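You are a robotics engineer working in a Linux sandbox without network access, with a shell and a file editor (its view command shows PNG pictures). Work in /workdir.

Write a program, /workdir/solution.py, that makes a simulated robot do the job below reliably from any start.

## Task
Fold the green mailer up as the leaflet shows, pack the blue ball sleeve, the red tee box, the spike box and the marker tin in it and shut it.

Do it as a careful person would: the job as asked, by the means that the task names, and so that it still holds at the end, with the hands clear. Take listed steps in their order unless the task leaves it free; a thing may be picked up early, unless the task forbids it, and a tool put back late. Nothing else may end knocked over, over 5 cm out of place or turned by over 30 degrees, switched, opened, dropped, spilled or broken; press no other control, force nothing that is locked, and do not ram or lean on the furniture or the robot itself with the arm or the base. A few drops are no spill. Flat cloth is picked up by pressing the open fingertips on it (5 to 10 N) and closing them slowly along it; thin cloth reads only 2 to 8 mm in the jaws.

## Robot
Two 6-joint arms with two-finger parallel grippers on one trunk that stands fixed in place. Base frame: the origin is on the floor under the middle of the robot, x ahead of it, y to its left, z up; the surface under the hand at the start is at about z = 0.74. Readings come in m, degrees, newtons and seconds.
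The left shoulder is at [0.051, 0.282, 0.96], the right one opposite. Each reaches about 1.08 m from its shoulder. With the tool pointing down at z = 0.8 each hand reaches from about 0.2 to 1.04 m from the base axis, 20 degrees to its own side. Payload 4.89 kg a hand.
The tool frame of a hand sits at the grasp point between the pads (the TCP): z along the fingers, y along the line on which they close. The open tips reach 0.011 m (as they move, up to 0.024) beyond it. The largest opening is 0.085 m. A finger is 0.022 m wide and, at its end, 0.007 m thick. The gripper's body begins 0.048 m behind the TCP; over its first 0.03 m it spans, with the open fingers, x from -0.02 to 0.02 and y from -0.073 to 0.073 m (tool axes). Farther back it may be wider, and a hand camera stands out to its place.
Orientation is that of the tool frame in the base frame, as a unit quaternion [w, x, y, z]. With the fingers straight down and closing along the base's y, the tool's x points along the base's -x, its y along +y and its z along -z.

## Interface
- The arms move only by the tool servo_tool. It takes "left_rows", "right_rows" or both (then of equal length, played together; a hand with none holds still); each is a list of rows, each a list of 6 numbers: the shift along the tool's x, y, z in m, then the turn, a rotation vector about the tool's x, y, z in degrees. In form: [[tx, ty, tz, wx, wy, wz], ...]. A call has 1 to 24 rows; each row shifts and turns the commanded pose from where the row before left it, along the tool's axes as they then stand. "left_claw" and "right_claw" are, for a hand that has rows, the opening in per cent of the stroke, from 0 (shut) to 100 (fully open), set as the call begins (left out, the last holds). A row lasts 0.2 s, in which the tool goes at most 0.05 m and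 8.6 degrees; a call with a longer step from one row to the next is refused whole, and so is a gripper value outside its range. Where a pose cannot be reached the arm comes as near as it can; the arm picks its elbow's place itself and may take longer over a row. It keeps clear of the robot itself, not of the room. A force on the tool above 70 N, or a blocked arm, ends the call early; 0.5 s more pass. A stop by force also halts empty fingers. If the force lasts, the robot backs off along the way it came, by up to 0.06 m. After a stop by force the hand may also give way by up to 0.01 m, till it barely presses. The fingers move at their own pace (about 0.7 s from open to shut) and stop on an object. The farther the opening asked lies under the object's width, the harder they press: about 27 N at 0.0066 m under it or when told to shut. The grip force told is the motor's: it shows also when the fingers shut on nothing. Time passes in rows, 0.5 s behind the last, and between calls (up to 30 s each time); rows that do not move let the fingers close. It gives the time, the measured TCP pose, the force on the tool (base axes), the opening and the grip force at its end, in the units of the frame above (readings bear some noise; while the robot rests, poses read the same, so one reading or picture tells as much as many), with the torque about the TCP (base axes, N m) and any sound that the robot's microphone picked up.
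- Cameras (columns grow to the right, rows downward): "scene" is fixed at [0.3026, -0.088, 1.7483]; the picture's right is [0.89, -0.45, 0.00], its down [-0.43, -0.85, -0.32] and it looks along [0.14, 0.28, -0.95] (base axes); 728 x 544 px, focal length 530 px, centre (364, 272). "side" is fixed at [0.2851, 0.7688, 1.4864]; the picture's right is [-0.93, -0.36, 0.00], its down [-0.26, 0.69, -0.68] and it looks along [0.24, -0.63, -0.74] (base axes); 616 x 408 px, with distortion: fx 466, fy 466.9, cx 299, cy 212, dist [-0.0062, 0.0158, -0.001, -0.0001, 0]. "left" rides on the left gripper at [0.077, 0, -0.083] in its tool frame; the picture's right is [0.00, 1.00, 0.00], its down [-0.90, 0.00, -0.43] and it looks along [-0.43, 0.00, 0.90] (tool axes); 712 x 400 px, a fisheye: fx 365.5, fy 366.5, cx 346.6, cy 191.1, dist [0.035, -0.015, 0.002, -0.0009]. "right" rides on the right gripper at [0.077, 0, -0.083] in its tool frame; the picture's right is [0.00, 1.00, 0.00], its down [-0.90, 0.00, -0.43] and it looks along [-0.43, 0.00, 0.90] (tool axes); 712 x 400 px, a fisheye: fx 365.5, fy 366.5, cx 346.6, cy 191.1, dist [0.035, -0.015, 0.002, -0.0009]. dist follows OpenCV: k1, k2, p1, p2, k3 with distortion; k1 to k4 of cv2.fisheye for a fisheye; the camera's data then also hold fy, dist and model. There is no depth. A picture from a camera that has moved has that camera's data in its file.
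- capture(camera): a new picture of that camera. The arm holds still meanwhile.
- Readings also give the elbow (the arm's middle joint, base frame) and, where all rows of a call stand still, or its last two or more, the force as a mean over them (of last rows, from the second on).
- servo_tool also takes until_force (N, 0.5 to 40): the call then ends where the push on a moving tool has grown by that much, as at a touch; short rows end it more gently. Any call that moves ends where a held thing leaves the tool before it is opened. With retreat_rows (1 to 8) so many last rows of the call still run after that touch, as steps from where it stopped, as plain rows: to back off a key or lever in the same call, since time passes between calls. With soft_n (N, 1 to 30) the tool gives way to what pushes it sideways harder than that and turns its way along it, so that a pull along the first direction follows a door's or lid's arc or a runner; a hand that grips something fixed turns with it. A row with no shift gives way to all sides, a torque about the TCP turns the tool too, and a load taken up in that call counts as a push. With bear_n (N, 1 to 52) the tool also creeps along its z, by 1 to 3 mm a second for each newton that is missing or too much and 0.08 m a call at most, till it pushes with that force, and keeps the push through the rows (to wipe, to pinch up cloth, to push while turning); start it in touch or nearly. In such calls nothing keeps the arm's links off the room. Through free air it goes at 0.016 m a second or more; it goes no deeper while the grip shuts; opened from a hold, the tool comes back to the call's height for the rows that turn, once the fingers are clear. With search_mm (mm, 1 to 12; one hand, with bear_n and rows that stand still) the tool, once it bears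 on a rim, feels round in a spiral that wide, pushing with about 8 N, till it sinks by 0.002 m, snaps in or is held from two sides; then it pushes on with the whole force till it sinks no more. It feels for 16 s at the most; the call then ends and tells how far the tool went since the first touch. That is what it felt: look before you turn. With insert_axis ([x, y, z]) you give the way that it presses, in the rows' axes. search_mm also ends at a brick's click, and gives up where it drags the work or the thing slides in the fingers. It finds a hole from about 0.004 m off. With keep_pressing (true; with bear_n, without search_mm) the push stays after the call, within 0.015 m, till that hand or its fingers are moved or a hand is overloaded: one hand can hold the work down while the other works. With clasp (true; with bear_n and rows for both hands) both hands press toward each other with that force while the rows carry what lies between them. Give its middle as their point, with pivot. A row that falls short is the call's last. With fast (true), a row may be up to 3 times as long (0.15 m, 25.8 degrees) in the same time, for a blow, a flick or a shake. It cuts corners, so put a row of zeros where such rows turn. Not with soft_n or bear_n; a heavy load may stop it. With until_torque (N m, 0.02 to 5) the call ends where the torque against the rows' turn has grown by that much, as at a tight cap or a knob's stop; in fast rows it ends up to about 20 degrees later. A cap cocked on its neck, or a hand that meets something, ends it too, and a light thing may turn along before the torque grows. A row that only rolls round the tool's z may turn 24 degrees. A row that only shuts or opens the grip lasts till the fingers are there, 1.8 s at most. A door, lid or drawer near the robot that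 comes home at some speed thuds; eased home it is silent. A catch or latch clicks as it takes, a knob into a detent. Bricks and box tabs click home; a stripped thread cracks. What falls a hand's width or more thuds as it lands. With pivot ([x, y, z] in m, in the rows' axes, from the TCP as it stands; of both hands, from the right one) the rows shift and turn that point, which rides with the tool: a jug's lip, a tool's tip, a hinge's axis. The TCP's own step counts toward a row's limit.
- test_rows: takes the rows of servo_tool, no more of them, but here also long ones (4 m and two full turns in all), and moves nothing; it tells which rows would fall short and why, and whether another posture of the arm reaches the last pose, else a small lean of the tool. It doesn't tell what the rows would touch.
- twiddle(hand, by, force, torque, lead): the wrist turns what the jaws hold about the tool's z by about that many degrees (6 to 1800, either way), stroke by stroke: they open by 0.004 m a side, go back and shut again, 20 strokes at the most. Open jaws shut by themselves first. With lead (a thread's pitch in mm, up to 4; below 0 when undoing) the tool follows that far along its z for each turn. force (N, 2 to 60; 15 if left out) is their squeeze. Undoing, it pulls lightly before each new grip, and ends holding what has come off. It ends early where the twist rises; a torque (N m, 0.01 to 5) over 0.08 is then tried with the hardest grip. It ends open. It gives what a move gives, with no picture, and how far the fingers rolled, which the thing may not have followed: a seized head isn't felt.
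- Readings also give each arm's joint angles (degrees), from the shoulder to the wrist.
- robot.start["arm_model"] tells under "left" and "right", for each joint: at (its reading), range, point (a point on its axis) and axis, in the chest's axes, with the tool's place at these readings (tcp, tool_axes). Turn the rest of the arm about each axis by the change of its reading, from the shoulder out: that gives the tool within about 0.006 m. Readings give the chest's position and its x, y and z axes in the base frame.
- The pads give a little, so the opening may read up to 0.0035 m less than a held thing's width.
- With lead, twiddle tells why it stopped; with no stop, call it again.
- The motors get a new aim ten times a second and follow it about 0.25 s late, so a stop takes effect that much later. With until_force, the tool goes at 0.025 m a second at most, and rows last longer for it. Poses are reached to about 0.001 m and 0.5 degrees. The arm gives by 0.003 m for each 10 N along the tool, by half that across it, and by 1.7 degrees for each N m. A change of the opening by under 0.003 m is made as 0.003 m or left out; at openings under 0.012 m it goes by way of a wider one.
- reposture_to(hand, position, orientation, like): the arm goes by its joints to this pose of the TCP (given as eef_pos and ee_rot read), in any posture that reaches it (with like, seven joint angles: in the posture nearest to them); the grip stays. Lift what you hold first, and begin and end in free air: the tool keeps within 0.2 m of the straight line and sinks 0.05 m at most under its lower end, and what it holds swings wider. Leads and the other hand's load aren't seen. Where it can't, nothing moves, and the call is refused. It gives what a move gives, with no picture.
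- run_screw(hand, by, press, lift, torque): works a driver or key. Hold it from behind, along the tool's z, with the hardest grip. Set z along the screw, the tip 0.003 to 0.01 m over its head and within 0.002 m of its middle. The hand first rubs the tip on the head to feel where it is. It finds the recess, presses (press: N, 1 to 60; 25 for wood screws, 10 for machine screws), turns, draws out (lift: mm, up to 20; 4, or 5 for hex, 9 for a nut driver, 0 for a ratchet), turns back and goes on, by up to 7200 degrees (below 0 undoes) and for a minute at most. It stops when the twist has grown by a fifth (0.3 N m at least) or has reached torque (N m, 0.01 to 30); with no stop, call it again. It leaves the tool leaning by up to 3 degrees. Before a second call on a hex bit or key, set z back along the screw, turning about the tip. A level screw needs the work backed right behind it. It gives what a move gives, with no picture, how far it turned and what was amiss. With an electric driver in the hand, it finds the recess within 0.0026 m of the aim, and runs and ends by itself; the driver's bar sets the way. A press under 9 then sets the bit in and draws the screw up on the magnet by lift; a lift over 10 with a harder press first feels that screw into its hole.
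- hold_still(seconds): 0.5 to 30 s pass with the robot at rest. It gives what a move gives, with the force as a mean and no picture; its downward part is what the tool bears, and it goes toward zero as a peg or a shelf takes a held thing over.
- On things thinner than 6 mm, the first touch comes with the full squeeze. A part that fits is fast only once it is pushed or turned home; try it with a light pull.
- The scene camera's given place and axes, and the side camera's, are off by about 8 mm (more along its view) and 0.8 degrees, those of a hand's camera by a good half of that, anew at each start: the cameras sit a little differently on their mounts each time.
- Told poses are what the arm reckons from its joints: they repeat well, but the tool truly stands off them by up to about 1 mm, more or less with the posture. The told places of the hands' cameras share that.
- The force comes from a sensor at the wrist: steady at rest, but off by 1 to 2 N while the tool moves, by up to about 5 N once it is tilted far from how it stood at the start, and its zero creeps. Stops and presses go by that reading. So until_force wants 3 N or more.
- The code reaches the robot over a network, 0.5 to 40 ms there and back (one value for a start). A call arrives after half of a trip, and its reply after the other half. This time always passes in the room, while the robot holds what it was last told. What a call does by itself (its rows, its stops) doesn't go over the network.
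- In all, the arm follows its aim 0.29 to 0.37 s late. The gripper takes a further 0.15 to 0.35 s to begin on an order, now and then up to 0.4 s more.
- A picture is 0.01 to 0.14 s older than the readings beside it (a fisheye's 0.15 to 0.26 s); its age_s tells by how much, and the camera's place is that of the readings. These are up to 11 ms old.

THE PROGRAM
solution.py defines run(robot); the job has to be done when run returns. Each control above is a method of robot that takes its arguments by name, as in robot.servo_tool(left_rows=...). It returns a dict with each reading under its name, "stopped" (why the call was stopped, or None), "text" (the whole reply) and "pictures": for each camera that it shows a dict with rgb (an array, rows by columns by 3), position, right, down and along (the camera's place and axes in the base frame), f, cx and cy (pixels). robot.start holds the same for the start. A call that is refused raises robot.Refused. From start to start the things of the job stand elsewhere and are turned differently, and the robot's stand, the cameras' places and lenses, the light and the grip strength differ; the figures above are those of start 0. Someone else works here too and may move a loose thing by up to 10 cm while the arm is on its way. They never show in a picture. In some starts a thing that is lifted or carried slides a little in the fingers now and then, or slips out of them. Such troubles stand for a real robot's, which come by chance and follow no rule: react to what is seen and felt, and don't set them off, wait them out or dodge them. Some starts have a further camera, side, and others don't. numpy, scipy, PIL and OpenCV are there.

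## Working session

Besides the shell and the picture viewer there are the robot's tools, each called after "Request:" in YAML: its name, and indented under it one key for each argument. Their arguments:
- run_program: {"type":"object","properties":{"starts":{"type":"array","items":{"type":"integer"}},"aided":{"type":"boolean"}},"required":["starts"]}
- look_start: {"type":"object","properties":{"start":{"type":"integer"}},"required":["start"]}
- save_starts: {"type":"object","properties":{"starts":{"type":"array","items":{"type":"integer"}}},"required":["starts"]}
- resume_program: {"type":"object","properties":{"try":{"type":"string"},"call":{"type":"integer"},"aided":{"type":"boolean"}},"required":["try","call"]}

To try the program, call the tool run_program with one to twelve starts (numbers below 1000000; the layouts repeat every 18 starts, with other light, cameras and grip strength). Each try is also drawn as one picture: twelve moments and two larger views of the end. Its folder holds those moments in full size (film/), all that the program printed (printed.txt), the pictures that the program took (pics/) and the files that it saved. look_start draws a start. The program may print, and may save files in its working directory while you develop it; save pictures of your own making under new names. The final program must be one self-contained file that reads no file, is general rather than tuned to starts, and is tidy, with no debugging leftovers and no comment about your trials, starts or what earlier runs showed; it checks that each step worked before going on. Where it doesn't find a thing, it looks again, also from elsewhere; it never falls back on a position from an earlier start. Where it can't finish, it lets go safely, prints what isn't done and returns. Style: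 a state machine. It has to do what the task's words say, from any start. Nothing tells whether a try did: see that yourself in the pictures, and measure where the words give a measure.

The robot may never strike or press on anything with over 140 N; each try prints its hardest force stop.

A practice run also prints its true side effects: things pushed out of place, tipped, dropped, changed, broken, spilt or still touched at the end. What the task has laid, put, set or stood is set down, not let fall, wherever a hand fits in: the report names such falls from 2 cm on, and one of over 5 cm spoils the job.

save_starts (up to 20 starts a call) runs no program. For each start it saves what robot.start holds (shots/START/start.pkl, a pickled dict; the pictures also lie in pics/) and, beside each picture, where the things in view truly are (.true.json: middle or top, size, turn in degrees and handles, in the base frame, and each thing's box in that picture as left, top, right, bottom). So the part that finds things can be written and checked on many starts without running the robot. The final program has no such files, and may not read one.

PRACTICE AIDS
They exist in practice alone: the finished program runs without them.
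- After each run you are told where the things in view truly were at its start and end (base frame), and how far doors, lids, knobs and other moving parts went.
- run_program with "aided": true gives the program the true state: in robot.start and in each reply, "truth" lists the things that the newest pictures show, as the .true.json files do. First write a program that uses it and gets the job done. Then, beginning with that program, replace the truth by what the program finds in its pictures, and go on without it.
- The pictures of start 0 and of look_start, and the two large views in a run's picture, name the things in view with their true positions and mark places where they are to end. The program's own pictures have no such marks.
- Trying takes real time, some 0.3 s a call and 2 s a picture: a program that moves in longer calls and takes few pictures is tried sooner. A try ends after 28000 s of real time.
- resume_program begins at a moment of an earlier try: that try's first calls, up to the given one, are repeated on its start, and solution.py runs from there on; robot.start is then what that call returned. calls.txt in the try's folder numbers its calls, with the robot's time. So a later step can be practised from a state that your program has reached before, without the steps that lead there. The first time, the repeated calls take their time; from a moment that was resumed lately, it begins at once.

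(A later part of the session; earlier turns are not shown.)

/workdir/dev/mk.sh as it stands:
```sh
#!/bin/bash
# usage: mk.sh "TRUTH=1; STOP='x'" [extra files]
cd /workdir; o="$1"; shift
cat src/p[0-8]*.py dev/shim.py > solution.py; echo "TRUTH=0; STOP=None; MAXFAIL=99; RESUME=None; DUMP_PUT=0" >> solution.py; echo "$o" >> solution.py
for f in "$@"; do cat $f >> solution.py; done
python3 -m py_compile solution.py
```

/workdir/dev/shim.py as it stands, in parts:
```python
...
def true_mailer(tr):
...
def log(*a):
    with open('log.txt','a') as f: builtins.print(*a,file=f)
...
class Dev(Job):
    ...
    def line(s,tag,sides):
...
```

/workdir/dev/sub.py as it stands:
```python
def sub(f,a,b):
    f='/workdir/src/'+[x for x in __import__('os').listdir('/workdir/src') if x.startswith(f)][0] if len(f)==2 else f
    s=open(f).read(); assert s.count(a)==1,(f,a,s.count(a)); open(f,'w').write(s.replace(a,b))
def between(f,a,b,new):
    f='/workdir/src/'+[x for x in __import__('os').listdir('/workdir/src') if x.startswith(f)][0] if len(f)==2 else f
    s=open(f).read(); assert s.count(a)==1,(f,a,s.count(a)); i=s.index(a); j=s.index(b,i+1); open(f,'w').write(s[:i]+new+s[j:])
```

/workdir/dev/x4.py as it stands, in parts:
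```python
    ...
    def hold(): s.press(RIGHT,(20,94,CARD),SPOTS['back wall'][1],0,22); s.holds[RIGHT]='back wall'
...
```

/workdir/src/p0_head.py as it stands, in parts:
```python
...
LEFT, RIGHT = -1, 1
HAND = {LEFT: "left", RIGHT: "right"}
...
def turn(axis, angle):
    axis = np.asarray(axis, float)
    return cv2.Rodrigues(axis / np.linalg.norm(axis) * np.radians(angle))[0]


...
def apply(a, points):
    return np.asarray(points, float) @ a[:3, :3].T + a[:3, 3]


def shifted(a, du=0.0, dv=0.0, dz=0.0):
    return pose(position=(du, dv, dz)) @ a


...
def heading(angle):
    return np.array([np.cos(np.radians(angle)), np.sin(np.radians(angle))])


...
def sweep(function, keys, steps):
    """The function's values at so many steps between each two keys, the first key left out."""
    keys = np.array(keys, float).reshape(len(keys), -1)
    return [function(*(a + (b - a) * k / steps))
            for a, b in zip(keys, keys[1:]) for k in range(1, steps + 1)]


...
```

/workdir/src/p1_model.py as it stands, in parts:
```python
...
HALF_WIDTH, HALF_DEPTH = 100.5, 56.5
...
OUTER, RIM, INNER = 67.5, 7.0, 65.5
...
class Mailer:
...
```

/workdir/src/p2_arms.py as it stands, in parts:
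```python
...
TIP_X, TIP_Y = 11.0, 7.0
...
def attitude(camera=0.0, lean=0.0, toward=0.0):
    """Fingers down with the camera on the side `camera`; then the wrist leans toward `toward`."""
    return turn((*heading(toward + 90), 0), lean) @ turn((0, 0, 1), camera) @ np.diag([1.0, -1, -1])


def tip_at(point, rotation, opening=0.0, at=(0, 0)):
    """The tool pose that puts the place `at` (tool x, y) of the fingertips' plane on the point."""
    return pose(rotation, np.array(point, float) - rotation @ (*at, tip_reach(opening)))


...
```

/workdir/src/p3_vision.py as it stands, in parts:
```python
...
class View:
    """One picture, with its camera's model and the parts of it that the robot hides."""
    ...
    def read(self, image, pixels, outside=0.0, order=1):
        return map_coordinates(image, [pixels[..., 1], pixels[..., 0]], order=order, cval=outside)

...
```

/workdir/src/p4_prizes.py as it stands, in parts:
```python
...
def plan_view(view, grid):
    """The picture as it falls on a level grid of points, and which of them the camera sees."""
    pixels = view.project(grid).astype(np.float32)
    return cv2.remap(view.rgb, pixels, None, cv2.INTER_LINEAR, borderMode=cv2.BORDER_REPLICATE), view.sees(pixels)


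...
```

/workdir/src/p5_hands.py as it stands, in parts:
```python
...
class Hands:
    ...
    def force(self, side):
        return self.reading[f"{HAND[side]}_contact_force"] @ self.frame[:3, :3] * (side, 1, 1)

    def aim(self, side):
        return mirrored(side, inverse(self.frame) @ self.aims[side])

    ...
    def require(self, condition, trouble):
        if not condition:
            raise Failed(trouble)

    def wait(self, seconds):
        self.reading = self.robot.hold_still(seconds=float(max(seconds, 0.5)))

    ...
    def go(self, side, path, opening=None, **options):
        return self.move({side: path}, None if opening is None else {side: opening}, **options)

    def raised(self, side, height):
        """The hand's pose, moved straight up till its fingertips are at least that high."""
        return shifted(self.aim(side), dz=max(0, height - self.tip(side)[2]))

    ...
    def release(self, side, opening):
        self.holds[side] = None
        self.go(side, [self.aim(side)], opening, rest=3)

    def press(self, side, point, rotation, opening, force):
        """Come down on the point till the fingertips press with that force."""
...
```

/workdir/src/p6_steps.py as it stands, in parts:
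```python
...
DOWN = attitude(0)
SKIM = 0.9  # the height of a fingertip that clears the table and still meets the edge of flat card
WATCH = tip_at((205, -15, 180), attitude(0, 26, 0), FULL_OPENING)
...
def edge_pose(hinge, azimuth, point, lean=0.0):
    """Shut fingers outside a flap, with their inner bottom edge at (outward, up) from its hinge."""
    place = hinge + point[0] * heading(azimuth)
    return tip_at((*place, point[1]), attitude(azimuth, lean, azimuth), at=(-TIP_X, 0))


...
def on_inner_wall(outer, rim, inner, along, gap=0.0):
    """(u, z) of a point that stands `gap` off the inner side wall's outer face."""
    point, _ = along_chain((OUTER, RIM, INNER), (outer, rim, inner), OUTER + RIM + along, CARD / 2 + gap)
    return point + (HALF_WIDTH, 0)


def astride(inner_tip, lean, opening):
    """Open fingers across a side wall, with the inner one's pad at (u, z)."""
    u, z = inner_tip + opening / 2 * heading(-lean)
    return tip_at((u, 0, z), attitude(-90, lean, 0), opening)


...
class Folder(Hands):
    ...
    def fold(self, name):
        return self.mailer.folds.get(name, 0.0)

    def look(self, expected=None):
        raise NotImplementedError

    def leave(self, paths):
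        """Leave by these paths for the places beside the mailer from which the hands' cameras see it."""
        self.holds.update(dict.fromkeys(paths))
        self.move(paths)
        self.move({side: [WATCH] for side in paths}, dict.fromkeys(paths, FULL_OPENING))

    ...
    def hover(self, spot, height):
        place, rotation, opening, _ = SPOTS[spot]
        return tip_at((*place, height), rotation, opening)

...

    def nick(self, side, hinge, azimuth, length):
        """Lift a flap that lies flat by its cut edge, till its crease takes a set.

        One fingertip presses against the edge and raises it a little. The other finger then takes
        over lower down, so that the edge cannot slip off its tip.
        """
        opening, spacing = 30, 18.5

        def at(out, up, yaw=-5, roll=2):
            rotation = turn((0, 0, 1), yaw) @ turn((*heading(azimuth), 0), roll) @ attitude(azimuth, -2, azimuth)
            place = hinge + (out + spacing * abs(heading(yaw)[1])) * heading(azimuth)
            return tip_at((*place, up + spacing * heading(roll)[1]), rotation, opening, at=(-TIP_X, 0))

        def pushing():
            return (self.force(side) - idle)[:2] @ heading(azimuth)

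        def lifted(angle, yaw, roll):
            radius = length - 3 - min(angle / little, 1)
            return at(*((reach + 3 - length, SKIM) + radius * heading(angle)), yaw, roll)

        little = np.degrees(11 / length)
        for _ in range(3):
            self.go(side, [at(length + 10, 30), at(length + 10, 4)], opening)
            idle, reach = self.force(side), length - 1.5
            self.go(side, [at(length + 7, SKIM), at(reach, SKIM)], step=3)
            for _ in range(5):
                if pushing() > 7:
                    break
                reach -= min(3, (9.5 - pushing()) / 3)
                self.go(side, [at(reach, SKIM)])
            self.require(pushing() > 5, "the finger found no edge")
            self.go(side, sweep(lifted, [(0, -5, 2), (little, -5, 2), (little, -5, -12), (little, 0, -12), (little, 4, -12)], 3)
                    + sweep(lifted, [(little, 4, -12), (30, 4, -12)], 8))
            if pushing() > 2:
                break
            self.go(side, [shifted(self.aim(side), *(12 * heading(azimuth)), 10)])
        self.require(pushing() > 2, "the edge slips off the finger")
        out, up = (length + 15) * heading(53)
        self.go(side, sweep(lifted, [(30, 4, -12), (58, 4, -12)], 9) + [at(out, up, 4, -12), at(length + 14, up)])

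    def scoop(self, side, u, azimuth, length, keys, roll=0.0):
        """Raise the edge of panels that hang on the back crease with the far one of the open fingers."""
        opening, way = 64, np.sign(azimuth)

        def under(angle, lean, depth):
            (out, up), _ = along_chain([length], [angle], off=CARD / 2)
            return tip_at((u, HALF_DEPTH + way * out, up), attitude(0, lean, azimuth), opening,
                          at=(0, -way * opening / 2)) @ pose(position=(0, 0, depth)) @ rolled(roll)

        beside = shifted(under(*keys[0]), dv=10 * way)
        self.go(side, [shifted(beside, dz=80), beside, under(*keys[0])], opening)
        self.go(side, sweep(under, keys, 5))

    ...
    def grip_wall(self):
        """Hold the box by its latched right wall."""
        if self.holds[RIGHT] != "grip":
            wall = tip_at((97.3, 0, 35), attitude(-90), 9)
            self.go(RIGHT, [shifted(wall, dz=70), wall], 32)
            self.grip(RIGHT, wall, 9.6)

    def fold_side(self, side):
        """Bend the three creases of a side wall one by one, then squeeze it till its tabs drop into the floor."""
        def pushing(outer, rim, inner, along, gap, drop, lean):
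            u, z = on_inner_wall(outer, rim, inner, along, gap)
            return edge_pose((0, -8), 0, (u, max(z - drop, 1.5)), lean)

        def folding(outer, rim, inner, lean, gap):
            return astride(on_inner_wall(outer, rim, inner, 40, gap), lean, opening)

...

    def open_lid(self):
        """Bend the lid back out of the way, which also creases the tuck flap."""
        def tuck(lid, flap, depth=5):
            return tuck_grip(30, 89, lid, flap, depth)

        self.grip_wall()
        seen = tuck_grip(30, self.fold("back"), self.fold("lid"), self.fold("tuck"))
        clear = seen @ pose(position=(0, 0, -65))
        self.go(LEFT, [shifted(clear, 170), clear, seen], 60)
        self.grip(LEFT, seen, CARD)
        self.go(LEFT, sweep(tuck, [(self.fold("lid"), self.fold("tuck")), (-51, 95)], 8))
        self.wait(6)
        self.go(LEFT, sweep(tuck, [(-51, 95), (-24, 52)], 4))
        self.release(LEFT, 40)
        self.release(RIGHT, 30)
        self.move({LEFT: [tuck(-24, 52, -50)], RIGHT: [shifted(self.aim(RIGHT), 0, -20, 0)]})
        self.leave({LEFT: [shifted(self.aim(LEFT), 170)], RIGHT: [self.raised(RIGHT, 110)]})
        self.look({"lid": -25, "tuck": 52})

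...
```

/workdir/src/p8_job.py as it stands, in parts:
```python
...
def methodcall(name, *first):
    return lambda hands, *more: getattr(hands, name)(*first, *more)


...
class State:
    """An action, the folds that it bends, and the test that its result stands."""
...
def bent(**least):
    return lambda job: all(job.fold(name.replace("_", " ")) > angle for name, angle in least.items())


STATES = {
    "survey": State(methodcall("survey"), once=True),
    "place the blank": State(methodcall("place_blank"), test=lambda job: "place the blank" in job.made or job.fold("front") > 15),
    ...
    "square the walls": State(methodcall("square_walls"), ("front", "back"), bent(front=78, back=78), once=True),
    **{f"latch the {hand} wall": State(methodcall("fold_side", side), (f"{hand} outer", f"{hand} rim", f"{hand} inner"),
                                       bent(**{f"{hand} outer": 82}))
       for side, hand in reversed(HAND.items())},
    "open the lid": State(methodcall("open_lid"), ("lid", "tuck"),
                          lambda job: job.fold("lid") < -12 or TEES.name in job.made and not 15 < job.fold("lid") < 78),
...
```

```bash
cd /workdir; cat dev/tabs.py | head -30; grep -n "tab" dev/model.py dev/geo.py dev/side.py | head; awk '/^===== latch the right/,/^===== open/' runs/057_start6/log.txt | cut -c1-150
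```

```text
exec(open('/workdir/dev/v0.py').read())
def table_of(st):
    s=pickle.load(open('/workdir/shots/%d/start.pkl'%st,'rb')); v=View('scene',s['pictures']['scene'],tools_of(s),{})
    m=search_mailer(v,Mailer(0,0,0),range(0,360,10)); m,seen,_=fit_mailer([v],m)
    tr={t['name']:t for f in glob.glob('/workdir/shots/%d/pics/*.true.json'%st) for t in json.load(open(f))['things']}
    P=[]
    for p,n in ((SLEEVE,'blue ball sleeve'),(TEES,'red tee box'),(SPIKES,'spike box'),(TIN,'marker tin')):
        if n in tr: P.append(replace(p,x=tr[n]['centre'][0]*1000,y=tr[n]['centre'][1]*1000,yaw=tr[n]['yaw'],base=9))
    n='prize goods board'; b=replace(BOARD,x=tr[n]['centre'][0]*1000,y=tr[n]['centre'][1]*1000,yaw=tr[n]['yaw']+(90 if tr[n]['size'][0]<.2 else 0)) if n in tr else find_thing([v],replace(BOARD,x=np.mean([p.x for p in P]),y=np.mean([p.y for p in P])),120)[0]
    return v,m,P,b,Table(v,m,P+[b])
dev/geo.py:42:        if P[:,2].min()<lim: out[part+':table']=round(P[:,2].min(),1)
===== latch the right wall #177 t303
#178 t308 hold L(39.9 -2.1 99.0) F(0.7 -0.7 0.4) w0.0 | 2 -0 1 y0 t0
#179 t309 press L(40.2 -2.7 8.8) F(0.5 0.1 0.3) w0.0 | 2 -0 1 y0 t0
#180 t311 press L(39.9 -2.3 4.2) F(-3.2 -0.6 22.2) w0.0 | 2 -0 1 y0 t0
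#181 t312 press L(40.0 -2.3 4.2) F(-3.7 -1.0 25.7) w0.0 | 2 -0 1 y0 t0
   LOOK v15 err (-0.1 0.1 -0.0) seen 0.85 Lbaea=105/90 Lfrea=116/93 Rbaea=111/93
#186 t316 fold_side R(261.1 0.6 110.1) F(-0.2 0.1 0.7) w0.0 | 0 -0 1 y-0 t0 (l26)
#187 t318 nick R(260.6 0.6 5.0) F(-0.3 -0.2 1.0) w0.0 | 0 -0 1 y-0 t0 (l30)
#188 t319 nick R(250.2 0.8 1.7) F(5.4 -0.9 0.8) w0.0 | 0 -0 1 y-0 t0 (l29)
#189 t320 nick R(249.5 1.4 1.8) F(10.3 0.1 1.4) w0.0 | -1 1 1 y-0 t0 (l28)
#190 t323 nick R(241.4 1.0 31.3) F(13.6 0.1 5.0) w0.0 Rri=12 Rin=14 | -2 0 1 y-0 t0 (l27)
#191 t326 nick R(264.8 0.6 61.5) F(-0.2 0.6 0.4) w0.0 Rri=-0 Rin=18 | -2 0 1 y-0 t0 (l28)
#192 t330 fold_side R(177.3 -7.4 83.8) F(1.6 -0.0 0.8) w0.0 Rou=22 Rri=13 Rin=56 | -2 0 1 y-0 t0 (l28)
#193 t334 fold_side R(67.4 -7.2 96.8) F(-0.0 0.5 2.0) w0.0 Rou=84 Rin=62 | -2 0 1 y-0 t0 (l28)
#194 t336 fold_side R(192.0 -7.4 91.1) F(-0.1 -0.0 0.4) w0.0 Rou=42 Rri=1 Rin=32 | -2 0 1 y-0 t0 (l28)
#195 t340 fold_side R(91.6 -7.3 75.0) F(-1.4 -0.0 12.6) w0.0 Rou=90 Rri=40 Rin=68 | -2 0 1 y-0 t0 (l27)
#196 t341 fold_side R(91.9 -7.4 72.5) F(-0.8 0.7 13.2) w0.0 Rri=67 Rin=48 | -2 0 1 y-0 t0 (l27)
#197 t342 fold_side R(92.1 -7.4 69.9) F(-0.3 0.2 14.9) w0.0 Rou=88 Rri=89 Rin=37 | -2 0 1 y-0 t0 (l27)
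#199 t346 fold_side R(178.7 -7.5 77.8) F(-0.6 -0.0 0.6) w0.0 Rfrea=91 Rou=49 Rri=49 | -2 0 1 y-0 t0 (l28)
#200 t350 fold_side R(147.4 -0.0 75.2) F(2.1 0.3 -1.9) w63.7 | -2 0 1 y-0 t0 (l28)
#201 t353 fold_side R(79.6 0.3 51.6) F(3.6 1.3 -0.6) w64.3 Rou=82 Rri=58 Rin=41 | -2 0 1 y-0 t0 (l28)
#202 t354 fold_side R(80.0 0.8 43.9) F(1.5 0.7 -0.4) w54.4 Rou=85 Rri=69 Rin=46 | -2 0 1 y-0 t0 (l28)
#203 t356 fold_side R(80.7 0.5 37.9) F(0.2 0.9 -0.1) w45.4 Rri=77 Rin=52 | -2 0 1 y-0 t0 (l28)
#204 t358 fold_side R(83.7 0.8 30.9) F(-0.6 0.9 0.1) w39.7 Rbaea=89 Rfrea=89 Rou=88 Rri=82 Rin=60 | -2 0 1 y-0 t0 (l28)
#205 t360 fold_side R(86.9 1.0 24.8) F(-0.8 0.5 1.0) w31.7 Rri=89 Rin=66 | -2 0 1 y-0 t0 (l27)
#206 t361 fold_side R(89.1 0.6 21.7) F(-3.1 0.8 1.6) w25.3 Rri=95 Rin=68 | -2 0 1 y-0 t0 (l28)
#207 t362 fold_side R(90.3 0.5 22.1) F(-7.8 0.2 3.6) w21.8 Rri=88 Rin=78 | -2 0 1 y-0 t0 (l28)
#208 t364 fold_side R(92.5 0.7 22.4) F(-6.7 0.7 4.0) w17.3 Rri=77 Rin=94 | -1 1 1 y-0 t0 (l28)
#209 t365 fold_side R(94.7 0.8 22.3) F(-5.0 0.6 5.7) w12.8 Rou=90 Rri=70 Rin=106 | -1 1 1 y-0 t0 (l28)
#210 t366 fold_side R(96.4 0.7 22.5) F(-2.8 0.3 5.7) w9.3 Rin=108 | -1 1 1 y-0 t0 (l28)
#211 t369 release R(96.7 0.5 22.8) F(0.0 0.0 0.3) w15.7 Rri=76 Rin=103 | -1 1 1 y-0 t0 (l28)
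#212 t370 fold_side R(97.7 0.2 87.1) F(-0.0 0.1 0.1) w15.7 | -1 1 1 y-0 t0 (l29)
#213 t372 press R(96.7 0.3 75.0) F(-0.1 0.3 0.4) w0.0 | -1 1 1 y-0 t0 (l28)
#214 t373 press R(95.8 1.0 71.1) F(-0.2 0.3 11.1) w0.0 Rri=81 Rin=98 | -1 1 1 y-0 t0 (l28) heard: click, click
#215 t374 press R(95.6 1.1 71.0) F(0.7 -0.4 15.0) w0.0 | -1 1 1 y-0 t0 (l28)
#216 t377 leave R(96.5 1.0 106.5) F(0.2 0.4 0.0) w0.0 L(42.6 -1.2 105.7) F(0.2 0.0 0.3) w0.0 | -1 1 1 y-0 t0
#217 t380 leave R(204.3 -14.7 180.7) F(0.9 0.8 -1.8) w85.1 L(205.6 -15.1 179.1) F(0.9 -0.7 -0.7) w85.1 | -1 1 1 y-0 t0
   LOOK v16 err (-1.7 0.3 0.0) seen 0.80 Lbaea=106/90 Lfrea=113/93 Rbaea=111/90
===== latch the left wall #221 t381
#222 t385 grip_wall R(96.8 1.0 37.1) F(-0.1 0.3 0.4) w31.7 | 2 -0 1 y0 t0
#223 t388 grip R(96.8 1.0 35.9) F(0.2 0.1 0.6) w9.6 | -0 0 2 y0 t0
   LOOK v17 err (-1.8 0.9 0.2) seen 0.84 Lbaea=107/90 Lfrea=113/93 Rbaea=111/90
#228 t390 fold_side L(262.4 -0.2 110.1) F(0.0 0.1 0.5) w0.0 | 1 -1 2 y-0 t0
#229 t392 nick L(262.2 -1.7 3.8) F(0.2 -0.3 0.7) w0.0 | 1 -1 2 y-0 t0
#230 t394 nick L(250.0 -1.6 0.5) F(0.2 -0.0 0.2) w0.0 | 1 -1 2 y-0 t0
#231 t394 nick L(248.2 -1.0 0.9) F(3.4 -0.3 0.7) w0.0 | 2 -1 1 y-0 t0 (r3)
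#232 t395 nick L(246.5 -1.0 1.5) F(7.4 0.0 0.5) w0.0 | 3 -1 1 y-0 t0 (r7)
#233 t396 nick L(246.0 -1.0 1.6) F(10.2 0.3 0.5) w0.0 | 4 -1 2 y-0 t0 (r9)
#234 t397 nick L(245.7 -1.1 1.7) F(11.0 0.2 0.7) w0.0 | 4 -1 2 y-0 t0 (r10)
#235 t400 nick L(236.8 -0.6 32.4) F(13.0 -0.7 5.6) w0.0 Lri=13 Lin=15 | 5 -0 2 y-0 t0 (r13)
#236 t403 nick L(265.9 -0.7 60.5) F(-0.7 -0.6 0.6) w0.0 Lri=-0 Lin=18 | 1 -1 2 y-0 t0
#237 t406 fold_side L(178.1 -9.0 82.2) F(1.7 -0.2 0.5) w0.0 Lou=19 Lri=13 Lin=61 | 1 -1 2 y-0 t0
#238 t411 fold_side L(67.3 -8.6 96.2) F(0.3 -0.3 1.6) w0.0 Lou=82 Lri=11 Lin=65 | 1 -0 2 y-0 t0
#239 t413 fold_side L(193.1 -9.2 89.6) F(-0.0 -0.2 0.8) w0.0 Lou=41 Lri=1 Lin=35 | 1 -0 2 y-0 t0
#240 t417 fold_side L(94.0 -7.7 73.4) F(-0.5 -0.3 12.4) w0.0 Lou=89 Lri=49 Lin=62 | 2 -1 2 y-0 t0
#241 t418 fold_side L(94.0 -7.9 69.7) F(-0.6 -2.2 12.3) w0.0 Lri=81 Lin=43 | 2 -1 2 y-0 t0
#243 t422 fold_side L(179.8 -9.2 76.9) F(0.1 -0.0 0.7) w0.0 Lou=48 Lri=45 Lin=37 | 1 -0 2 y-0 t0
#244 t426 fold_side L(148.1 -0.5 73.9) F(2.8 -0.8 -0.1) w64.0 | 1 -0 2 y-0 t0
#245 t429 fold_side L(80.2 -0.2 50.6) F(3.9 -0.7 1.9) w64.3 Lou=81 Lri=56 Lin=45 | 1 -1 2 y-0 t0
#246 t431 fold_side L(80.2 -0.6 41.8) F(2.3 -0.0 1.1) w53.8 Lou=84 Lri=66 Lin=50 | 1 -1 2 y-0 t0
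#247 t432 fold_side L(81.6 -1.0 36.2) F(1.1 -0.1 1.4) w45.4 Lfrea=92 Lri=68 Lin=62 | 1 -1 2 y-0 t0
#248 t434 fold_side L(83.6 -0.8 29.4) F(0.3 -0.6 1.6) w38.1 Lfrea=89 Lou=87 Lri=73 Lin=70 | 0 -1 2 y-0 t0
#249 t436 fold_side L(86.6 -1.6 23.1) F(-0.8 0.6 1.2) w30.7 Lri=83 | 1 -2 2 y-0 t0
#250 t438 fold_side L(90.0 -1.3 19.8) F(-1.2 -0.0 0.7) w25.3 Lri=88 Lin=75 | 1 -2 2 y-0 t0
#251 t439 fold_side L(92.3 -0.8 19.2) F(-4.3 0.2 3.4) w20.5 Lou=89 Lri=83 Lin=85 | 0 -1 1 y-0 t0 (r4)
#252 t441 fold_side L(94.8 -1.3 19.6) F(-3.7 0.5 2.9) w15.4 Lri=72 Lin=101 | -1 -1 1 y-0 t0 (r4)
#253 t443 fold_side L(96.7 -1.2 19.5) F(-3.2 -0.4 3.7) w11.5 Lri=70 Lin=108 | 0 -1 2 y-0 t0 (r4)
#254 t444 fold_side L(97.3 -1.1 19.3) F(-3.3 -1.4 5.8) w9.3 | 0 -1 2 y-0 t0 (r3)
#255 t447 release L(97.1 -1.1 19.4) F(-0.6 0.0 0.6) w15.7 | 1 -1 2 y-0 t0
#256 t448 fold_side L(97.5 -0.9 89.0) F(-0.3 0.4 0.6) w15.7 | 1 -0 2 y-0 t0
#257 t450 press L(97.3 -1.2 73.5) F(-0.1 0.0 0.8) w0.0 | 1 -1 2 y-0 t0
#258 t451 press L(97.4 -0.9 69.9) F(-1.1 -3.5 16.6) w0.0 Lri=81 Lin=99 | 1 -1 2 y-0 t0 heard: click, click
#259 t452 leave L(97.1 -1.0 107.9) F(-0.1 -0.4 0.7) w0.0 | 1 -0 2 y-0 t0
#260 t455 leave L(205.5 -16.0 179.3) F(0.8 -0.4 0.4) w85.1 | 1 -0 2 y-0 t0
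   LOOK v18 err (-0.4 -0.3 0.3) seen 0.83 Lbaea=107/90 Lfrea=113/90 Lri=89/81 Rbaea=111/90
===== open the lid #264 t456
```

```bash
cd /workdir; cat dev/v0.py | head -30; cat > dev/ld.py <<'EOF'
import glob,pickle,json
exec(''.join(open(f).read() for f in sorted(glob.glob('/workdir/src/p[0-8]*.py'))))
exec(open('/workdir/dev/shim.py').read().split('def log(')[0])
def load(path):
    q=pickle.load(open(path,'rb'))
    q['views']=[View(c,{**p,'rgb':cv2.imdecode(p['rgb'],1)},q['tools'],q['mounts']) for c,p in q['pics'].items()]
    q['m']=Mailer(*q['mailer']); q['t']=true_mailer(q['truth']) if 'green mailer' in q['truth'] else None
    return q
def plan(v,frame,u0,u1,v0,v1,z,cell=.25):
    g=np.stack(np.meshgrid(np.arange(u0,u1,cell),np.arange(v1,v0,-cell),z),-1)[:,:,0]
    return np.clip(plan_view(v,apply(frame,g))[0],0,255).astype(np.uint8)
def save(path,im): cv2.imwrite(path,im[...,::-1])
EOF
python3 - <<'EOF'
exec(open('/workdir/dev/ld.py').read())
q=load('/workdir/runs/057_start6/d/015.pkl'); q2=load('/workdir/runs/057_start6/d/014.pkl')
ims=[plan(v,q2['t'].frame,200,260,-70,70,3) for v in q2['views'] if v.camera=='right']+[plan(v,q2['t'].frame,-260,-200,-70,70,3) for v in q2['views'] if v.camera=='left']+[plan(v,q['t'].frame,200,260,-70,70,3) for v in q['views'] if v.camera=='scene']
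im=np.hstack(ims).copy()
for k in range(0,141,10): cv2.line(im,(0,k*4),(12,k*4),(255,0,0),1)
save('/workdir/v/tabs.png',im)
EOF
```

```text
import pickle,time,glob,sys,json
for f in sorted(glob.glob('/workdir/src/p[0-8]*.py')): exec(compile(open(f).read(),f,'exec'))
from PIL import Image
np.set_printoptions(precision=2,suppress=True,linewidth=200)
def tools_of(r): return {s:pose(Rotation.from_quat(np.roll(r[h+'_ee_rot'],-1)).as_matrix(),1000*np.array(r[h+'_eef_pos'])) for s,h in HAND.items()}
TN={'back wall':'back','front wall':'front','lid':'lid','tuck flap':'tuck'}
for h in ('left','right'): TN.update({h+' lid wing':h+' wing',h+' back ear':h+' back ear',h+' front ear':h+' front ear',h+' outer wall':h+' outer',h+' wall top':h+' rim',h+' inner wall':h+' inner'})
def true_mailer(tr):
    t=tr['green mailer']; m=Mailer(t['centre'][0]*1000,t['centre'][1]*1000,t['yaw'],{v:tr['green mailer '+k]['now'] for k,v in TN.items() if 'green mailer '+k in tr})
    P=[];Q=[]
    for k,v in TN.items():
        if 'green mailer '+k in tr and ('wall' in k or k in('lid','tuck flap')) and 'pivot' in tr['green mailer '+k]:
            par,c,_,_=PANELS[v]; P.append((par,c)); Q.append(np.array(tr['green mailer '+k]['pivot'][:2])*1000)
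    P=[p for p in P]; 
    if P:
        F=panel_frames(m.folds); A=np.array([apply(F[par],[*c,0])[:2] for par,c in P]+[[0,0]]); B=np.array(Q+[[m.x,m.y]])
        ok=np.linalg.norm(apply(m.frame,np.c_[A,0*A[:,0]])[:,:2]-B,axis=1)<4
        A,B=A[ok],B[ok]
        if ok.sum()>3:
            a,b=A-A.mean(0),B-B.mean(0); yaw=np.degrees(np.arctan2((a[:,0]*b[:,1]-a[:,1]*b[:,0]).sum(),(a*b).sum()))
            c=B.mean(0)-turn((0,0,1),yaw)[:2,:2]@A.mean(0); m=Mailer(c[0],c[1],m.yaw+np.clip(wrapped(yaw-m.yaw),-.5,.5),m.folds)
    return m
def err(m,t):
    d=apply(inverse(t.frame),[m.x,m.y,740]); return np.array([d[0],d[1],wrapped(m.yaw-t.yaw)])
def overlay(v,m,reach=3):
    im=np.clip(v.rgb,0,255).astype(np.uint8).copy(); im[v.hidden>0]=im[v.hidden>0]//2+np.array([60,0,60],np.uint8)
    fr=m.frames()
    for n,f in facing_outlines(fr,v.frame[:3,3]).items():
        for p in v.project(apply(fr[n],f)): cv2.circle(im,tuple(np.round(p).astype(int)),0,(0,0,255),-1)
    for p in match_outline(v,m,reach)[2]: cv2.circle(im,tuple(np.round(p).astype(int)),1,(255,0,0),-1)
```

View /workdir/v/tabs.png

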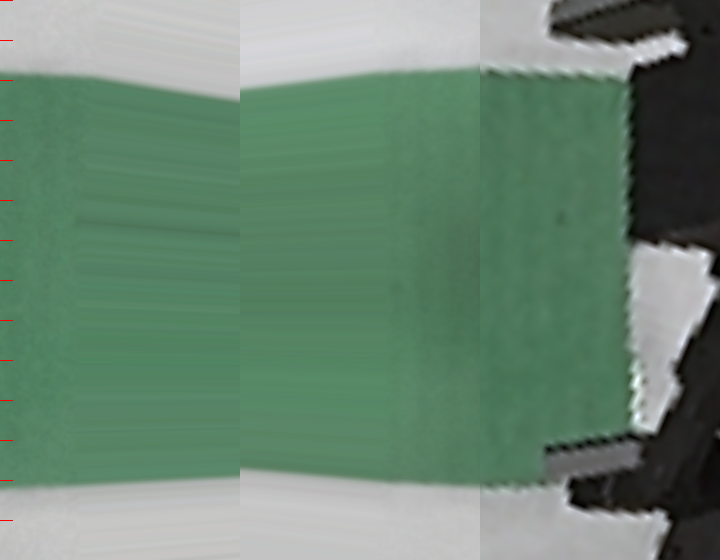

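```bash
cd /workdir; python3 - <<'EOF'
exec(open('/workdir/dev/ld.py').read())
q=load('/workdir/runs/057_start6/d/003.pkl'); 
V={v.camera:v for v in q['views']}
q4=load('/workdir/runs/057_start6/d/004.pkl'); mounts=q4['mounts']
for v in V.values(): v.mounts=mounts
ims=[plan(V['right'],q['t'].frame,200,260,-70,70,3),plan(V['left'],q['t'].frame,-260,-200,-70,70,3),plan(V['right'],q['t'].frame,70,130,-70,70,3)]
im=np.hstack(ims).copy()
for k in range(0,141,10): cv2.line(im,(0,k*4),(12,k*4),(255,0,0),1)
for k in range(0,181,10): cv2.line(im,(k*4,0),(k*4,12),(255,0,0),1)
save('/workdir/v/tabs.png',im)
EOF
```

```text
(no output)
```

View /workdir/v/tabs.png

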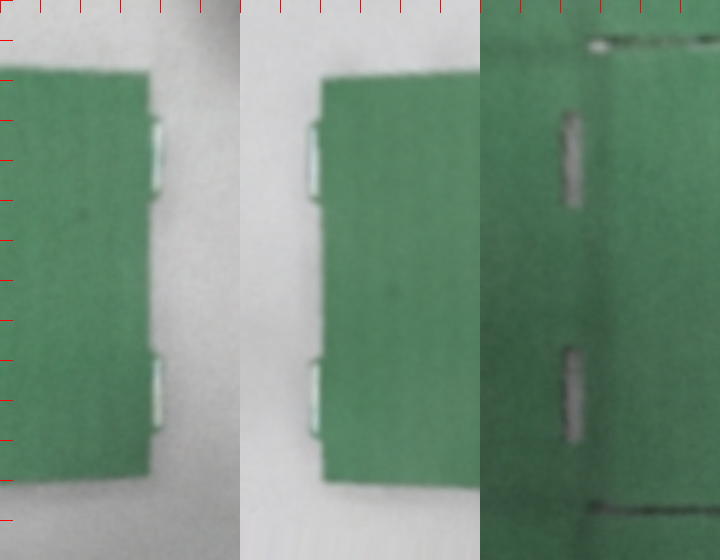

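```bash
cd /workdir; python3 - <<'EOF'
exec(open('dev/sub.py').read())
between('p6','    def nick(','    def scoop(','''    def nick(self, side, hinge, azimuth, length):
        """Lift a flap that lies flat by its cut edge, till its crease takes a set.

        The open fingers press against the edge and raise it a little. One keeps it there while the
        other steps down and takes over, so that the edge cannot slip off under the tips.
        """
        opening = 58
        spacing, little = opening / 2 + TIP_Y, np.degrees(12 / length)

        def at(out, up, yaw=0, roll=0):
            rotation = turn((0, 0, 1), yaw) @ turn((*heading(azimuth), 0), roll) @ attitude(azimuth, -2, azimuth)
            place = hinge + (out + spacing * abs(heading(yaw)[1])) * heading(azimuth)
            return tip_at((*place, up + spacing * heading(roll)[1]), rotation, opening, at=(-TIP_X, 0))

        def pushing():
            return (self.force(side) - idle)[:2] @ heading(azimuth)

        def lifted(angle, yaw=2.2, roll=-5.5):
            radius = length - 2.4 - 1.2 * min(angle / little, 1)
            return at(*((reach + 2.4 - length, SKIM) + radius * heading(angle)), yaw, roll)

        self.go(side, [at(length + 10, 30), at(length + 10, 4)], opening)
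        idle, reach = self.force(side), length - 0.5
        self.go(side, [at(length + 7, SKIM), at(reach, SKIM)], step=3)
        for _ in range(5):
            if pushing() > 7:
                break
            reach -= min(2.5, (9 - pushing()) / 3.5)
            self.go(side, [at(reach, SKIM)])
        self.require(pushing() > 5, "the fingers find no edge")
        self.go(side, sweep(lifted, [(0, 0, 0), (little, 0, 0)], 3))
        self.go(side, sweep(lifted, [(little, 0, 0), (little, -2.2, 0), (little, -2.2, -5.5)], 3))
        self.go(side, sweep(lifted, [(little, -2.2, -5.5), (little, 0, -5.5), (little, 2.2, -5.5)], 3)
                + sweep(lifted, [little, 25], 6))
        self.require(pushing() > 2, "the edge slips off the fingers")
        out, up = (length + 17) * heading(53)
        self.go(side, sweep(lifted, [25, 58], 10) + [at(out, up), at(length + 14, up)])

''')
sub('p6',"SKIM = 0.9 ","SKIM = 1.2 ")
between('p6','    def fold_side(','    def open_lid(','''    def hold_for_wall(self, side):
        if side == LEFT:
            self.grip_wall()
        else:
            above = self.hover("inside", 110)
            self.hold(LEFT, "inside", [shifted(above, 160, -45), shifted(above, 0, -35)])

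    def lift_wall(self, side):
        hinge = (HALF_WIDTH + OUTER + RIM, 0)
        self.hold_for_wall(side)
        self.go(side, [edge_pose(hinge, 0, (INNER + 10, 110))])
        self.look()
        self.nick(side, hinge, 0, INNER)
        self.go(side, [edge_pose(hinge, 0, (INNER + 14, 110))], 0)
        self.look({f"{HAND[side]} inner": 18})

    def crease_wall(self, side):
        """Bend the three creases of a side wall one by one."""
        def pushing(outer, rim, inner, along, gap, drop, lean):
            u, z = on_inner_wall(outer, rim, inner, along, gap)
            return edge_pose((0, -8), 0, (u, max(z - drop, 2.5)), lean)

        hand = HAND[side]
        self.hold_for_wall(side)
        self.go(side, [edge_pose((0, -8), 0, (254, 110)), edge_pose((0, -8), 0, (254, 30))], 0)
        self.go(side, [edge_pose((0, -8), 0, (250, 8))]
                + sweep(pushing, [(outer, 8, inner, INNER, -1, drop, 0) for outer, inner, drop in
                                  ((0, 12, 16), (0, 27, 20), (5, 44, 20), (15, 54, 20), (28, 54, 20))], 3))
        keys = [(28, 8, 54, 45.5, -1, 0, 0), (60, 8, 56, 45.5, 0, 0, 0), (92, 8, 56, 45.5, 0, 0, 0)]
        self.go(side, sweep(pushing, keys, 4), rest=10)
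        self.go(side, sweep(pushing, [keys[-1], (60, 8, 36, 45.5, 0, 0, 0), (40, 8, 25, 45.5, 10, 0, 0)], 3))

        keys = [(46, 0, 30, 11, 0, 0, 25), (90, 4, 38, 11, 0, 0, 5), (91, 30, 45, 11, 0, 0, -8),
                (91, 60, 45, 11, 0, 0, -15), (91, 80, 45, 11, 0, 0, -18)]
        self.go(side, [pushing(46, 0, 30, 11, 22, 0, 25), pushing(*keys[0])] + sweep(pushing, keys, 3))
        for _ in range(4):
            height = self.tip(side)[2]
            if height > 69.9:
                self.go(side, [shifted(self.aim(side), dz=-min(3, 1.3 * (height - 69.3)))])
        self.wait(2)
        self.go(side, sweep(pushing, [(91, 90, 45, 11, 0, 0, -18), (88, 55, 35, 11, 2, 0, -5),
                                      (60, 45, 30, 11, 8, 0, 0), (45, 40, 30, 11, 25, 0, 0)], 2))
        self.go(side, [shifted(self.raised(side, 130), 20)])
        self.look({f"{hand} outer": 48, f"{hand} rim": 47, f"{hand} inner": 35})

    def latch_wall(self, side):
        """Squeeze a creased side wall together over the ears, and press it till its tabs drop into the floor."""
        def folding(outer, rim, inner, lean, gap):
            return astride(on_inner_wall(outer, rim, inner, 40, gap), lean, opening)

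        def closing(rim, inner, along, height):
            tip = on_inner_wall(90, rim, inner, along)
            out, up = (102.3, height) - tip
            return tip, max(0, np.degrees(np.arctan2(-up, out))), np.hypot(out, up)

        hand = HAND[side]
        self.hold_for_wall(side)
        _, lean, opening = closing(53, 41, 40, 29)
        self.go(side, [self.raised(side, 130), folding(50, 48, 33, 50, 50), folding(50, 48, 33, 50, 12)], opening)
        self.go(side, sweep(folding, [(50, 48, 33, 50, 12), (50, 48, 33, 50, 0), (70, 50, 35, 46, 0),
                                      (90, 53, 41, lean, 0)], 3))
        for key in ((68, 47, 40, 29), (75, 55, 42, 28), (80, 64, 46, 25), (82, 73, 50, 22), (82, 82, 52, 20)):
            tip, lean, opening = closing(*key)
            self.go(side, [astride(tip, lean, opening)], opening)
        for inner, opening in ((85.2, 17), (89.2, 13), (92.2, 10), (94, 7)):
            self.go(side, [astride((inner, 19), 0, opening)], opening, rest=1)
        squeezed = self.opening(side)
        self.release(side, 16)
        self.go(side, [self.raised(side, 90)])
        self.require(squeezed < 11.5, f"the {hand} wall does not close")
        self.press(side, (97, 0, 70), attitude(-90), 0, 17)
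        self.leave({each: [self.raised(each, 115)] for each in {side, LEFT}})
        self.look({f"{hand} outer": 90, f"{hand} rim": 81, f"{hand} inner": 99})

''')
between('p8','    **{f"latch the {hand} wall"','    "open the lid"','''    **wall_states(RIGHT),
    **wall_states(LEFT),
''')
sub('p8','''STATES = {
    "survey"''','''def wall_states(side):
    hand = HAND[side]
    outer, rim, inner = folds = f"{hand} outer", f"{hand} rim", f"{hand} inner"
    return {f"lift the {hand} wall": State(methodcall("lift_wall", side), folds, lambda job: sum(map(job.fold, folds)) > 8),
            f"crease the {hand} wall": State(methodcall("crease_wall", side), folds,
                                             lambda job: job.fold(outer) > 25 and job.fold(rim) + job.fold(inner) > 55),
            f"latch the {hand} wall": State(methodcall("latch_wall", side), folds, bent(**{outer: 82}))}


STATES = {
    "survey"''')
EOF
dev/mk.sh "TRUTH=0; MAXFAIL=3; DUMP_PUT=1"; timeout 500 python3 dev/v6.py a 6 2>&1 | tail -5
```

```text
6 (477 272 -88) -1 [33. 52. 22.] slide -1 (472 321 -84) [43. 16. 25.] 3s 6s
```

Request:
run_program:
  starts: [108,109,110,111,112,113,115,116,117,118]
  aided: true

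```text
start 108: the program ran to its end; ended at 565 s after 370 calls; force stops 0; side effects: none; picture: runs/061_start108/film.png
truly, at the start (base frame, m): green mailer middle [0.405, 0.245, 0.741], turned -118.0 degrees; blue ball sleeve middle [0.54, -0.038, 0.772], turned -6.0 degrees; green mailer inside top [0.408, 0.243, 0.743], turned -118.0 degrees; red tee box middle [0.531, -0.115, 0.76], turned -6.0 degrees; spike box middle [0.478, -0.187, 0.762], turned -6.0 degrees; marker tin middle [0.569, -0.197, 0.759], turned -6.0 degrees; green mailer left lid wing middle [0.616, 0.263, 0.741], turned to 0.0 degrees (shut 90.0, open 0.0); green mailer left back ear middle [0.54, 0.312, 0.741], turned to 0.0 degrees (shut 90.0, open 0.0); green mailer left wall top middle [0.484, 0.396, 0.741], turned to 0.0 degrees (shut 90.0, open 0.0); green mailer left outer wall middle [0.467, 0.364, 0.741], turned to -0.0 degrees (shut 90.0, open 0.0); green mailer left inner wall middle [0.501, 0.429, 0.741], turned to 0.0 degrees (shut 90.0, open 0.0); green mailer lid middle [0.563, 0.162, 0.741], turned to -0.0 degrees (shut 90.0, open 0.0); green mailer back wall middle [0.484, 0.203, 0.741], turned to -0.0 degrees (shut 90.0, open 0.0); green mailer tuck flap middle [0.638, 0.122, 0.741], turned to -0.0 degrees (shut 90.0, open 0.0); green mailer left front ear middle [0.383, 0.395, 0.741], turned to -0.0 degrees (shut 90.0, open 0.0); mailer leaflet middle [0.903, 0.221, 0.873], turned -99.0 degrees
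truly, at the end (base frame, m): green mailer middle [0.468, 0.421, 0.741], turned -174.0 degrees; blue ball sleeve middle [0.478, 0.242, 0.763], turned 56.0 degrees; green mailer inside top [0.468, 0.417, 0.743], turned -174.0 degrees; red tee box middle [0.531, -0.115, 0.76], turned -6.0 degrees; spike box middle [0.478, -0.187, 0.762], turned -6.0 degrees; marker tin middle [0.569, -0.197, 0.759], turned -6.0 degrees; green mailer right lid wing middle [0.362, 0.334, 0.86], turned to 1.3 degrees (shut 90.0, open 0.0); green mailer left lid wing middle [0.59, 0.358, 0.86], turned to 0.1 degrees (shut 90.0, open 0.0); green mailer tuck flap middle [0.476, 0.342, 0.936], turned to 53.1 degrees (shut 90.0, open 0.0); green mailer left wall top middle [0.565, 0.432, 0.809], turned to 84.8 degrees (shut 90.0, open 0.0); green mailer right wall top middle [0.371, 0.411, 0.809], turned to 84.7 degrees (shut 90.0, open 0.0); green mailer right back ear middle [0.374, 0.38, 0.773], turned to 89.5 degrees (shut 90.0, open 0.0); green mailer lid middle [0.476, 0.346, 0.86], turned to -22.7 degrees (shut 90.0, open 0.0); green mailer right outer wall middle [0.368, 0.41, 0.775], turned to 89.6 degrees (shut 90.0, open 0.0); green mailer right inner wall middle [0.375, 0.411, 0.776], turned to 94.7 degrees (shut 90.0, open 0.0); green mailer left outer wall middle [0.568, 0.432, 0.775], turned to 89.6 degrees (shut 90.0, open 0.0)
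truly, parts that move: green mailer left lid wing turns from 90 (shut) to 0 (open) degrees: 0 at the start, 0 to 0.1 on the way, 0.1 at the end; green mailer left back ear turns from 90 (shut) to 0 (open) degrees: 0 at the start, -14.1 to 152 on the way, 89.5 at the end; green mailer left wall top turns from 90 (shut) to 0 (open) degrees: 0 at the start, -0.5 to 97.6 on the way, 84.8 at the end; green mailer left outer wall turns from 90 (shut) to 0 (open) degrees: -0 at the start, -0 to 90.4 on the way, 89.6 at the end; green mailer left inner wall turns from 90 (shut) to 0 (open) degrees: 0 at the start, -0.1 to 99.5 on the way, 94.6 at the end; green mailer lid turns from 90 (shut) to 0 (open) degrees: -0 at the start, -47.2 to 10.7 on the way, -22.7 at the end; green mailer back wall turns from 90 (shut) to 0 (open) degrees: -0 at the start, -0 to 149 on the way, 91.1 at the end; green mailer tuck flap turns from 90 (shut) to 0 (open) degrees: -0 at the start, -38.3 to 94.1 on the way, 53.1 at the end
crease the back: the edge slips off the fingers
push the sleeve back: there is no room for the fingers beside a prize
while recovering: the mailer has been moved
place the tray: a pose is out of reach

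start 109: the program ran to its end; ended at 740 s after 473 calls; force stops 0; side effects: none; picture: runs/061_start109/film.png
truly, at the start (base frame, m): green mailer middle [0.414, 0.267, 0.741], turned -76.0 degrees; blue ball sleeve middle [0.357, -0.177, 0.772], turned 96.0 degrees; green mailer inside top [0.418, 0.268, 0.743], turned -76.0 degrees; red tee box middle [0.434, -0.168, 0.76], turned 96.0 degrees; spike box middle [0.516, -0.205, 0.762], turned 96.0 degrees; marker tin middle [0.506, -0.114, 0.759], turned 96.0 degrees; green mailer tuck flap middle [0.669, 0.331, 0.741], turned to -0.0 degrees (shut 90.0, open 0.0); green mailer lid middle [0.587, 0.31, 0.741], turned to -0.0 degrees (shut 90.0, open 0.0); green mailer left lid wing middle [0.559, 0.421, 0.741], turned to 0.0 degrees (shut 90.0, open 0.0); green mailer back wall middle [0.501, 0.289, 0.741], turned to -0.0 degrees (shut 90.0, open 0.0); green mailer right lid wing middle [0.615, 0.199, 0.741], turned to 0.0 degrees (shut 90.0, open 0.0); green mailer left back ear middle [0.47, 0.407, 0.741], turned to 0.0 degrees (shut 90.0, open 0.0); mailer leaflet middle [0.864, 0.252, 0.873], turned -87.0 degrees; green mailer right back ear middle [0.53, 0.17, 0.741], turned to 0.0 degrees (shut 90.0, open 0.0); green mailer left outer wall middle [0.381, 0.397, 0.741], turned to -0.0 degrees (shut 90.0, open 0.0); green mailer left wall top middle [0.372, 0.433, 0.741], turned to 0.0 degrees (shut 90.0, open 0.0)
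truly, at the end (base frame, m): green mailer middle [0.462, 0.201, 0.741], turned -122.0 degrees; blue ball sleeve middle [0.488, 0.185, 0.766], turned 58.0 degrees; green mailer inside top [0.465, 0.199, 0.743], turned -122.0 degrees; red tee box middle [0.463, 0.238, 0.78], turned 58.0 degrees; spike box middle [0.468, 0.249, 0.756], turned 59.0 degrees; marker tin middle [0.429, 0.191, 0.753], turned 98.0 degrees; green mailer left wall top middle [0.513, 0.285, 0.809], turned to 84.2 degrees (shut 90.0, open 0.0); green mailer right wall top middle [0.411, 0.118, 0.809], turned to 81.0 degrees (shut 90.0, open 0.0); green mailer left outer wall middle [0.515, 0.287, 0.775], turned to 89.6 degrees (shut 90.0, open 0.0); green mailer right outer wall middle [0.409, 0.115, 0.775], turned to 89.7 degrees (shut 90.0, open 0.0); green mailer left lid wing middle [0.51, 0.276, 0.781], turned to 92.0 degrees (shut 90.0, open 0.0); green mailer left front ear middle [0.486, 0.301, 0.774], turned to 89.5 degrees (shut 90.0, open 0.0); green mailer left inner wall middle [0.511, 0.281, 0.776], turned to 95.2 degrees (shut 90.0, open 0.0); green mailer right front ear middle [0.384, 0.135, 0.774], turned to 89.5 degrees (shut 90.0, open 0.0); green mailer right lid wing middle [0.416, 0.125, 0.781], turned to 91.5 degrees (shut 90.0, open 0.0); green mailer right inner wall middle [0.413, 0.121, 0.777], turned to 98.3 degrees (shut 90.0, open 0.0)
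truly, parts that move: green mailer tuck flap turns from 90 (shut) to 0 (open) degrees: -0 at the start, -38.4 to 135.5 on the way, 88.2 at the end; green mailer lid turns from 90 (shut) to 0 (open) degrees: -0 at the start, -47.2 to 91.4 on the way, 91.4 at the end; green mailer left lid wing turns from 90 (shut) to 0 (open) degrees: 0 at the start, 0 to 155.1 on the way, 92 at the end; green mailer back wall turns from 90 (shut) to 0 (open) degrees: -0 at the start, -0 to 148.4 on the way, 91 at the end; green mailer right lid wing turns from 90 (shut) to 0 (open) degrees: 0 at the start, 0 to 154.3 on the way, 91.5 at the end; green mailer left back ear turns from 90 (shut) to 0 (open) degrees: 0 at the start, -13 to 151.7 on the way, 89.5 at the end; green mailer right back ear turns from 90 (shut) to 0 (open) degrees: 0 at the start, -28.6 to 153.6 on the way, 89.5 at the end; green mailer left outer wall turns from 90 (shut) to 0 (open) degrees: -0 at the start, -0.3 to 90.1 on the way, 89.6 at the end
lift the right wall: the edge slips off the fingers
The mailer is folded, packed and shut.

start 110: the program ran to its end; ended at 797 s after 508 calls; force stops 0; side effects: none; picture: runs/061_start110/film.png
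truly, at the start (base frame, m): green mailer middle [0.414, 0.205, 0.741], turned -100.0 degrees; blue ball sleeve middle [0.503, -0.124, 0.772], turned -77.0 degrees; green mailer inside top [0.418, 0.205, 0.743], turned -100.0 degrees; red tee box middle [0.427, -0.142, 0.76], turned -77.0 degrees; spike box middle [0.342, -0.116, 0.762], turned -77.0 degrees; marker tin middle [0.363, -0.204, 0.759], turned -77.0 degrees; green mailer left lid wing middle [0.61, 0.287, 0.741], turned to 0.0 degrees (shut 90.0, open 0.0); mailer leaflet middle [0.836, 0.23, 0.873], turned -76.0 degrees; green mailer left back ear middle [0.523, 0.311, 0.741], turned to 0.0 degrees (shut 90.0, open 0.0); prize goods board middle [0.427, -0.142, 0.744], turned -77.0 degrees; green mailer lid middle [0.59, 0.174, 0.741], turned to -0.0 degrees (shut 90.0, open 0.0); green mailer tuck flap middle [0.673, 0.159, 0.741], turned to -0.0 degrees (shut 90.0, open 0.0); green mailer back wall middle [0.503, 0.19, 0.741], turned to -0.0 degrees (shut 90.0, open 0.0); green mailer left wall top middle [0.444, 0.374, 0.741], turned to 0.0 degrees (shut 90.0, open 0.0); green mailer left outer wall middle [0.438, 0.338, 0.741], turned to -0.0 degrees (shut 90.0, open 0.0); green mailer left inner wall middle [0.451, 0.41, 0.741], turned to 0.0 degrees (shut 90.0, open 0.0)
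truly, at the end (base frame, m): green mailer middle [0.468, 0.286, 0.741], turned -101.0 degrees; blue ball sleeve middle [0.498, 0.28, 0.766], turned -101.0 degrees; green mailer inside top [0.472, 0.285, 0.743], turned -101.0 degrees; red tee box middle [0.455, 0.322, 0.78], turned -100.0 degrees; spike box middle [0.459, 0.331, 0.756], turned -100.0 degrees; marker tin middle [0.443, 0.262, 0.753], turned -76.0 degrees; green mailer left wall top middle [0.487, 0.382, 0.809], turned to 81.3 degrees (shut 90.0, open 0.0); green mailer right wall top middle [0.45, 0.19, 0.809], turned to 84.1 degrees (shut 90.0, open 0.0); green mailer left outer wall middle [0.487, 0.385, 0.775], turned to 89.6 degrees (shut 90.0, open 0.0); green mailer right outer wall middle [0.45, 0.186, 0.775], turned to 89.6 degrees (shut 90.0, open 0.0); green mailer left lid wing middle [0.486, 0.372, 0.781], turned to 92.6 degrees (shut 90.0, open 0.0); green mailer left front ear middle [0.456, 0.387, 0.774], turned to 89.5 degrees (shut 90.0, open 0.0); green mailer left inner wall middle [0.486, 0.378, 0.777], turned to 98.0 degrees (shut 90.0, open 0.0); green mailer right front ear middle [0.419, 0.196, 0.774], turned to 89.5 degrees (shut 90.0, open 0.0); green mailer right lid wing middle [0.453, 0.198, 0.781], turned to 92.3 degrees (shut 90.0, open 0.0); green mailer right inner wall middle [0.451, 0.193, 0.776], turned to 95.2 degrees (shut 90.0, open 0.0)
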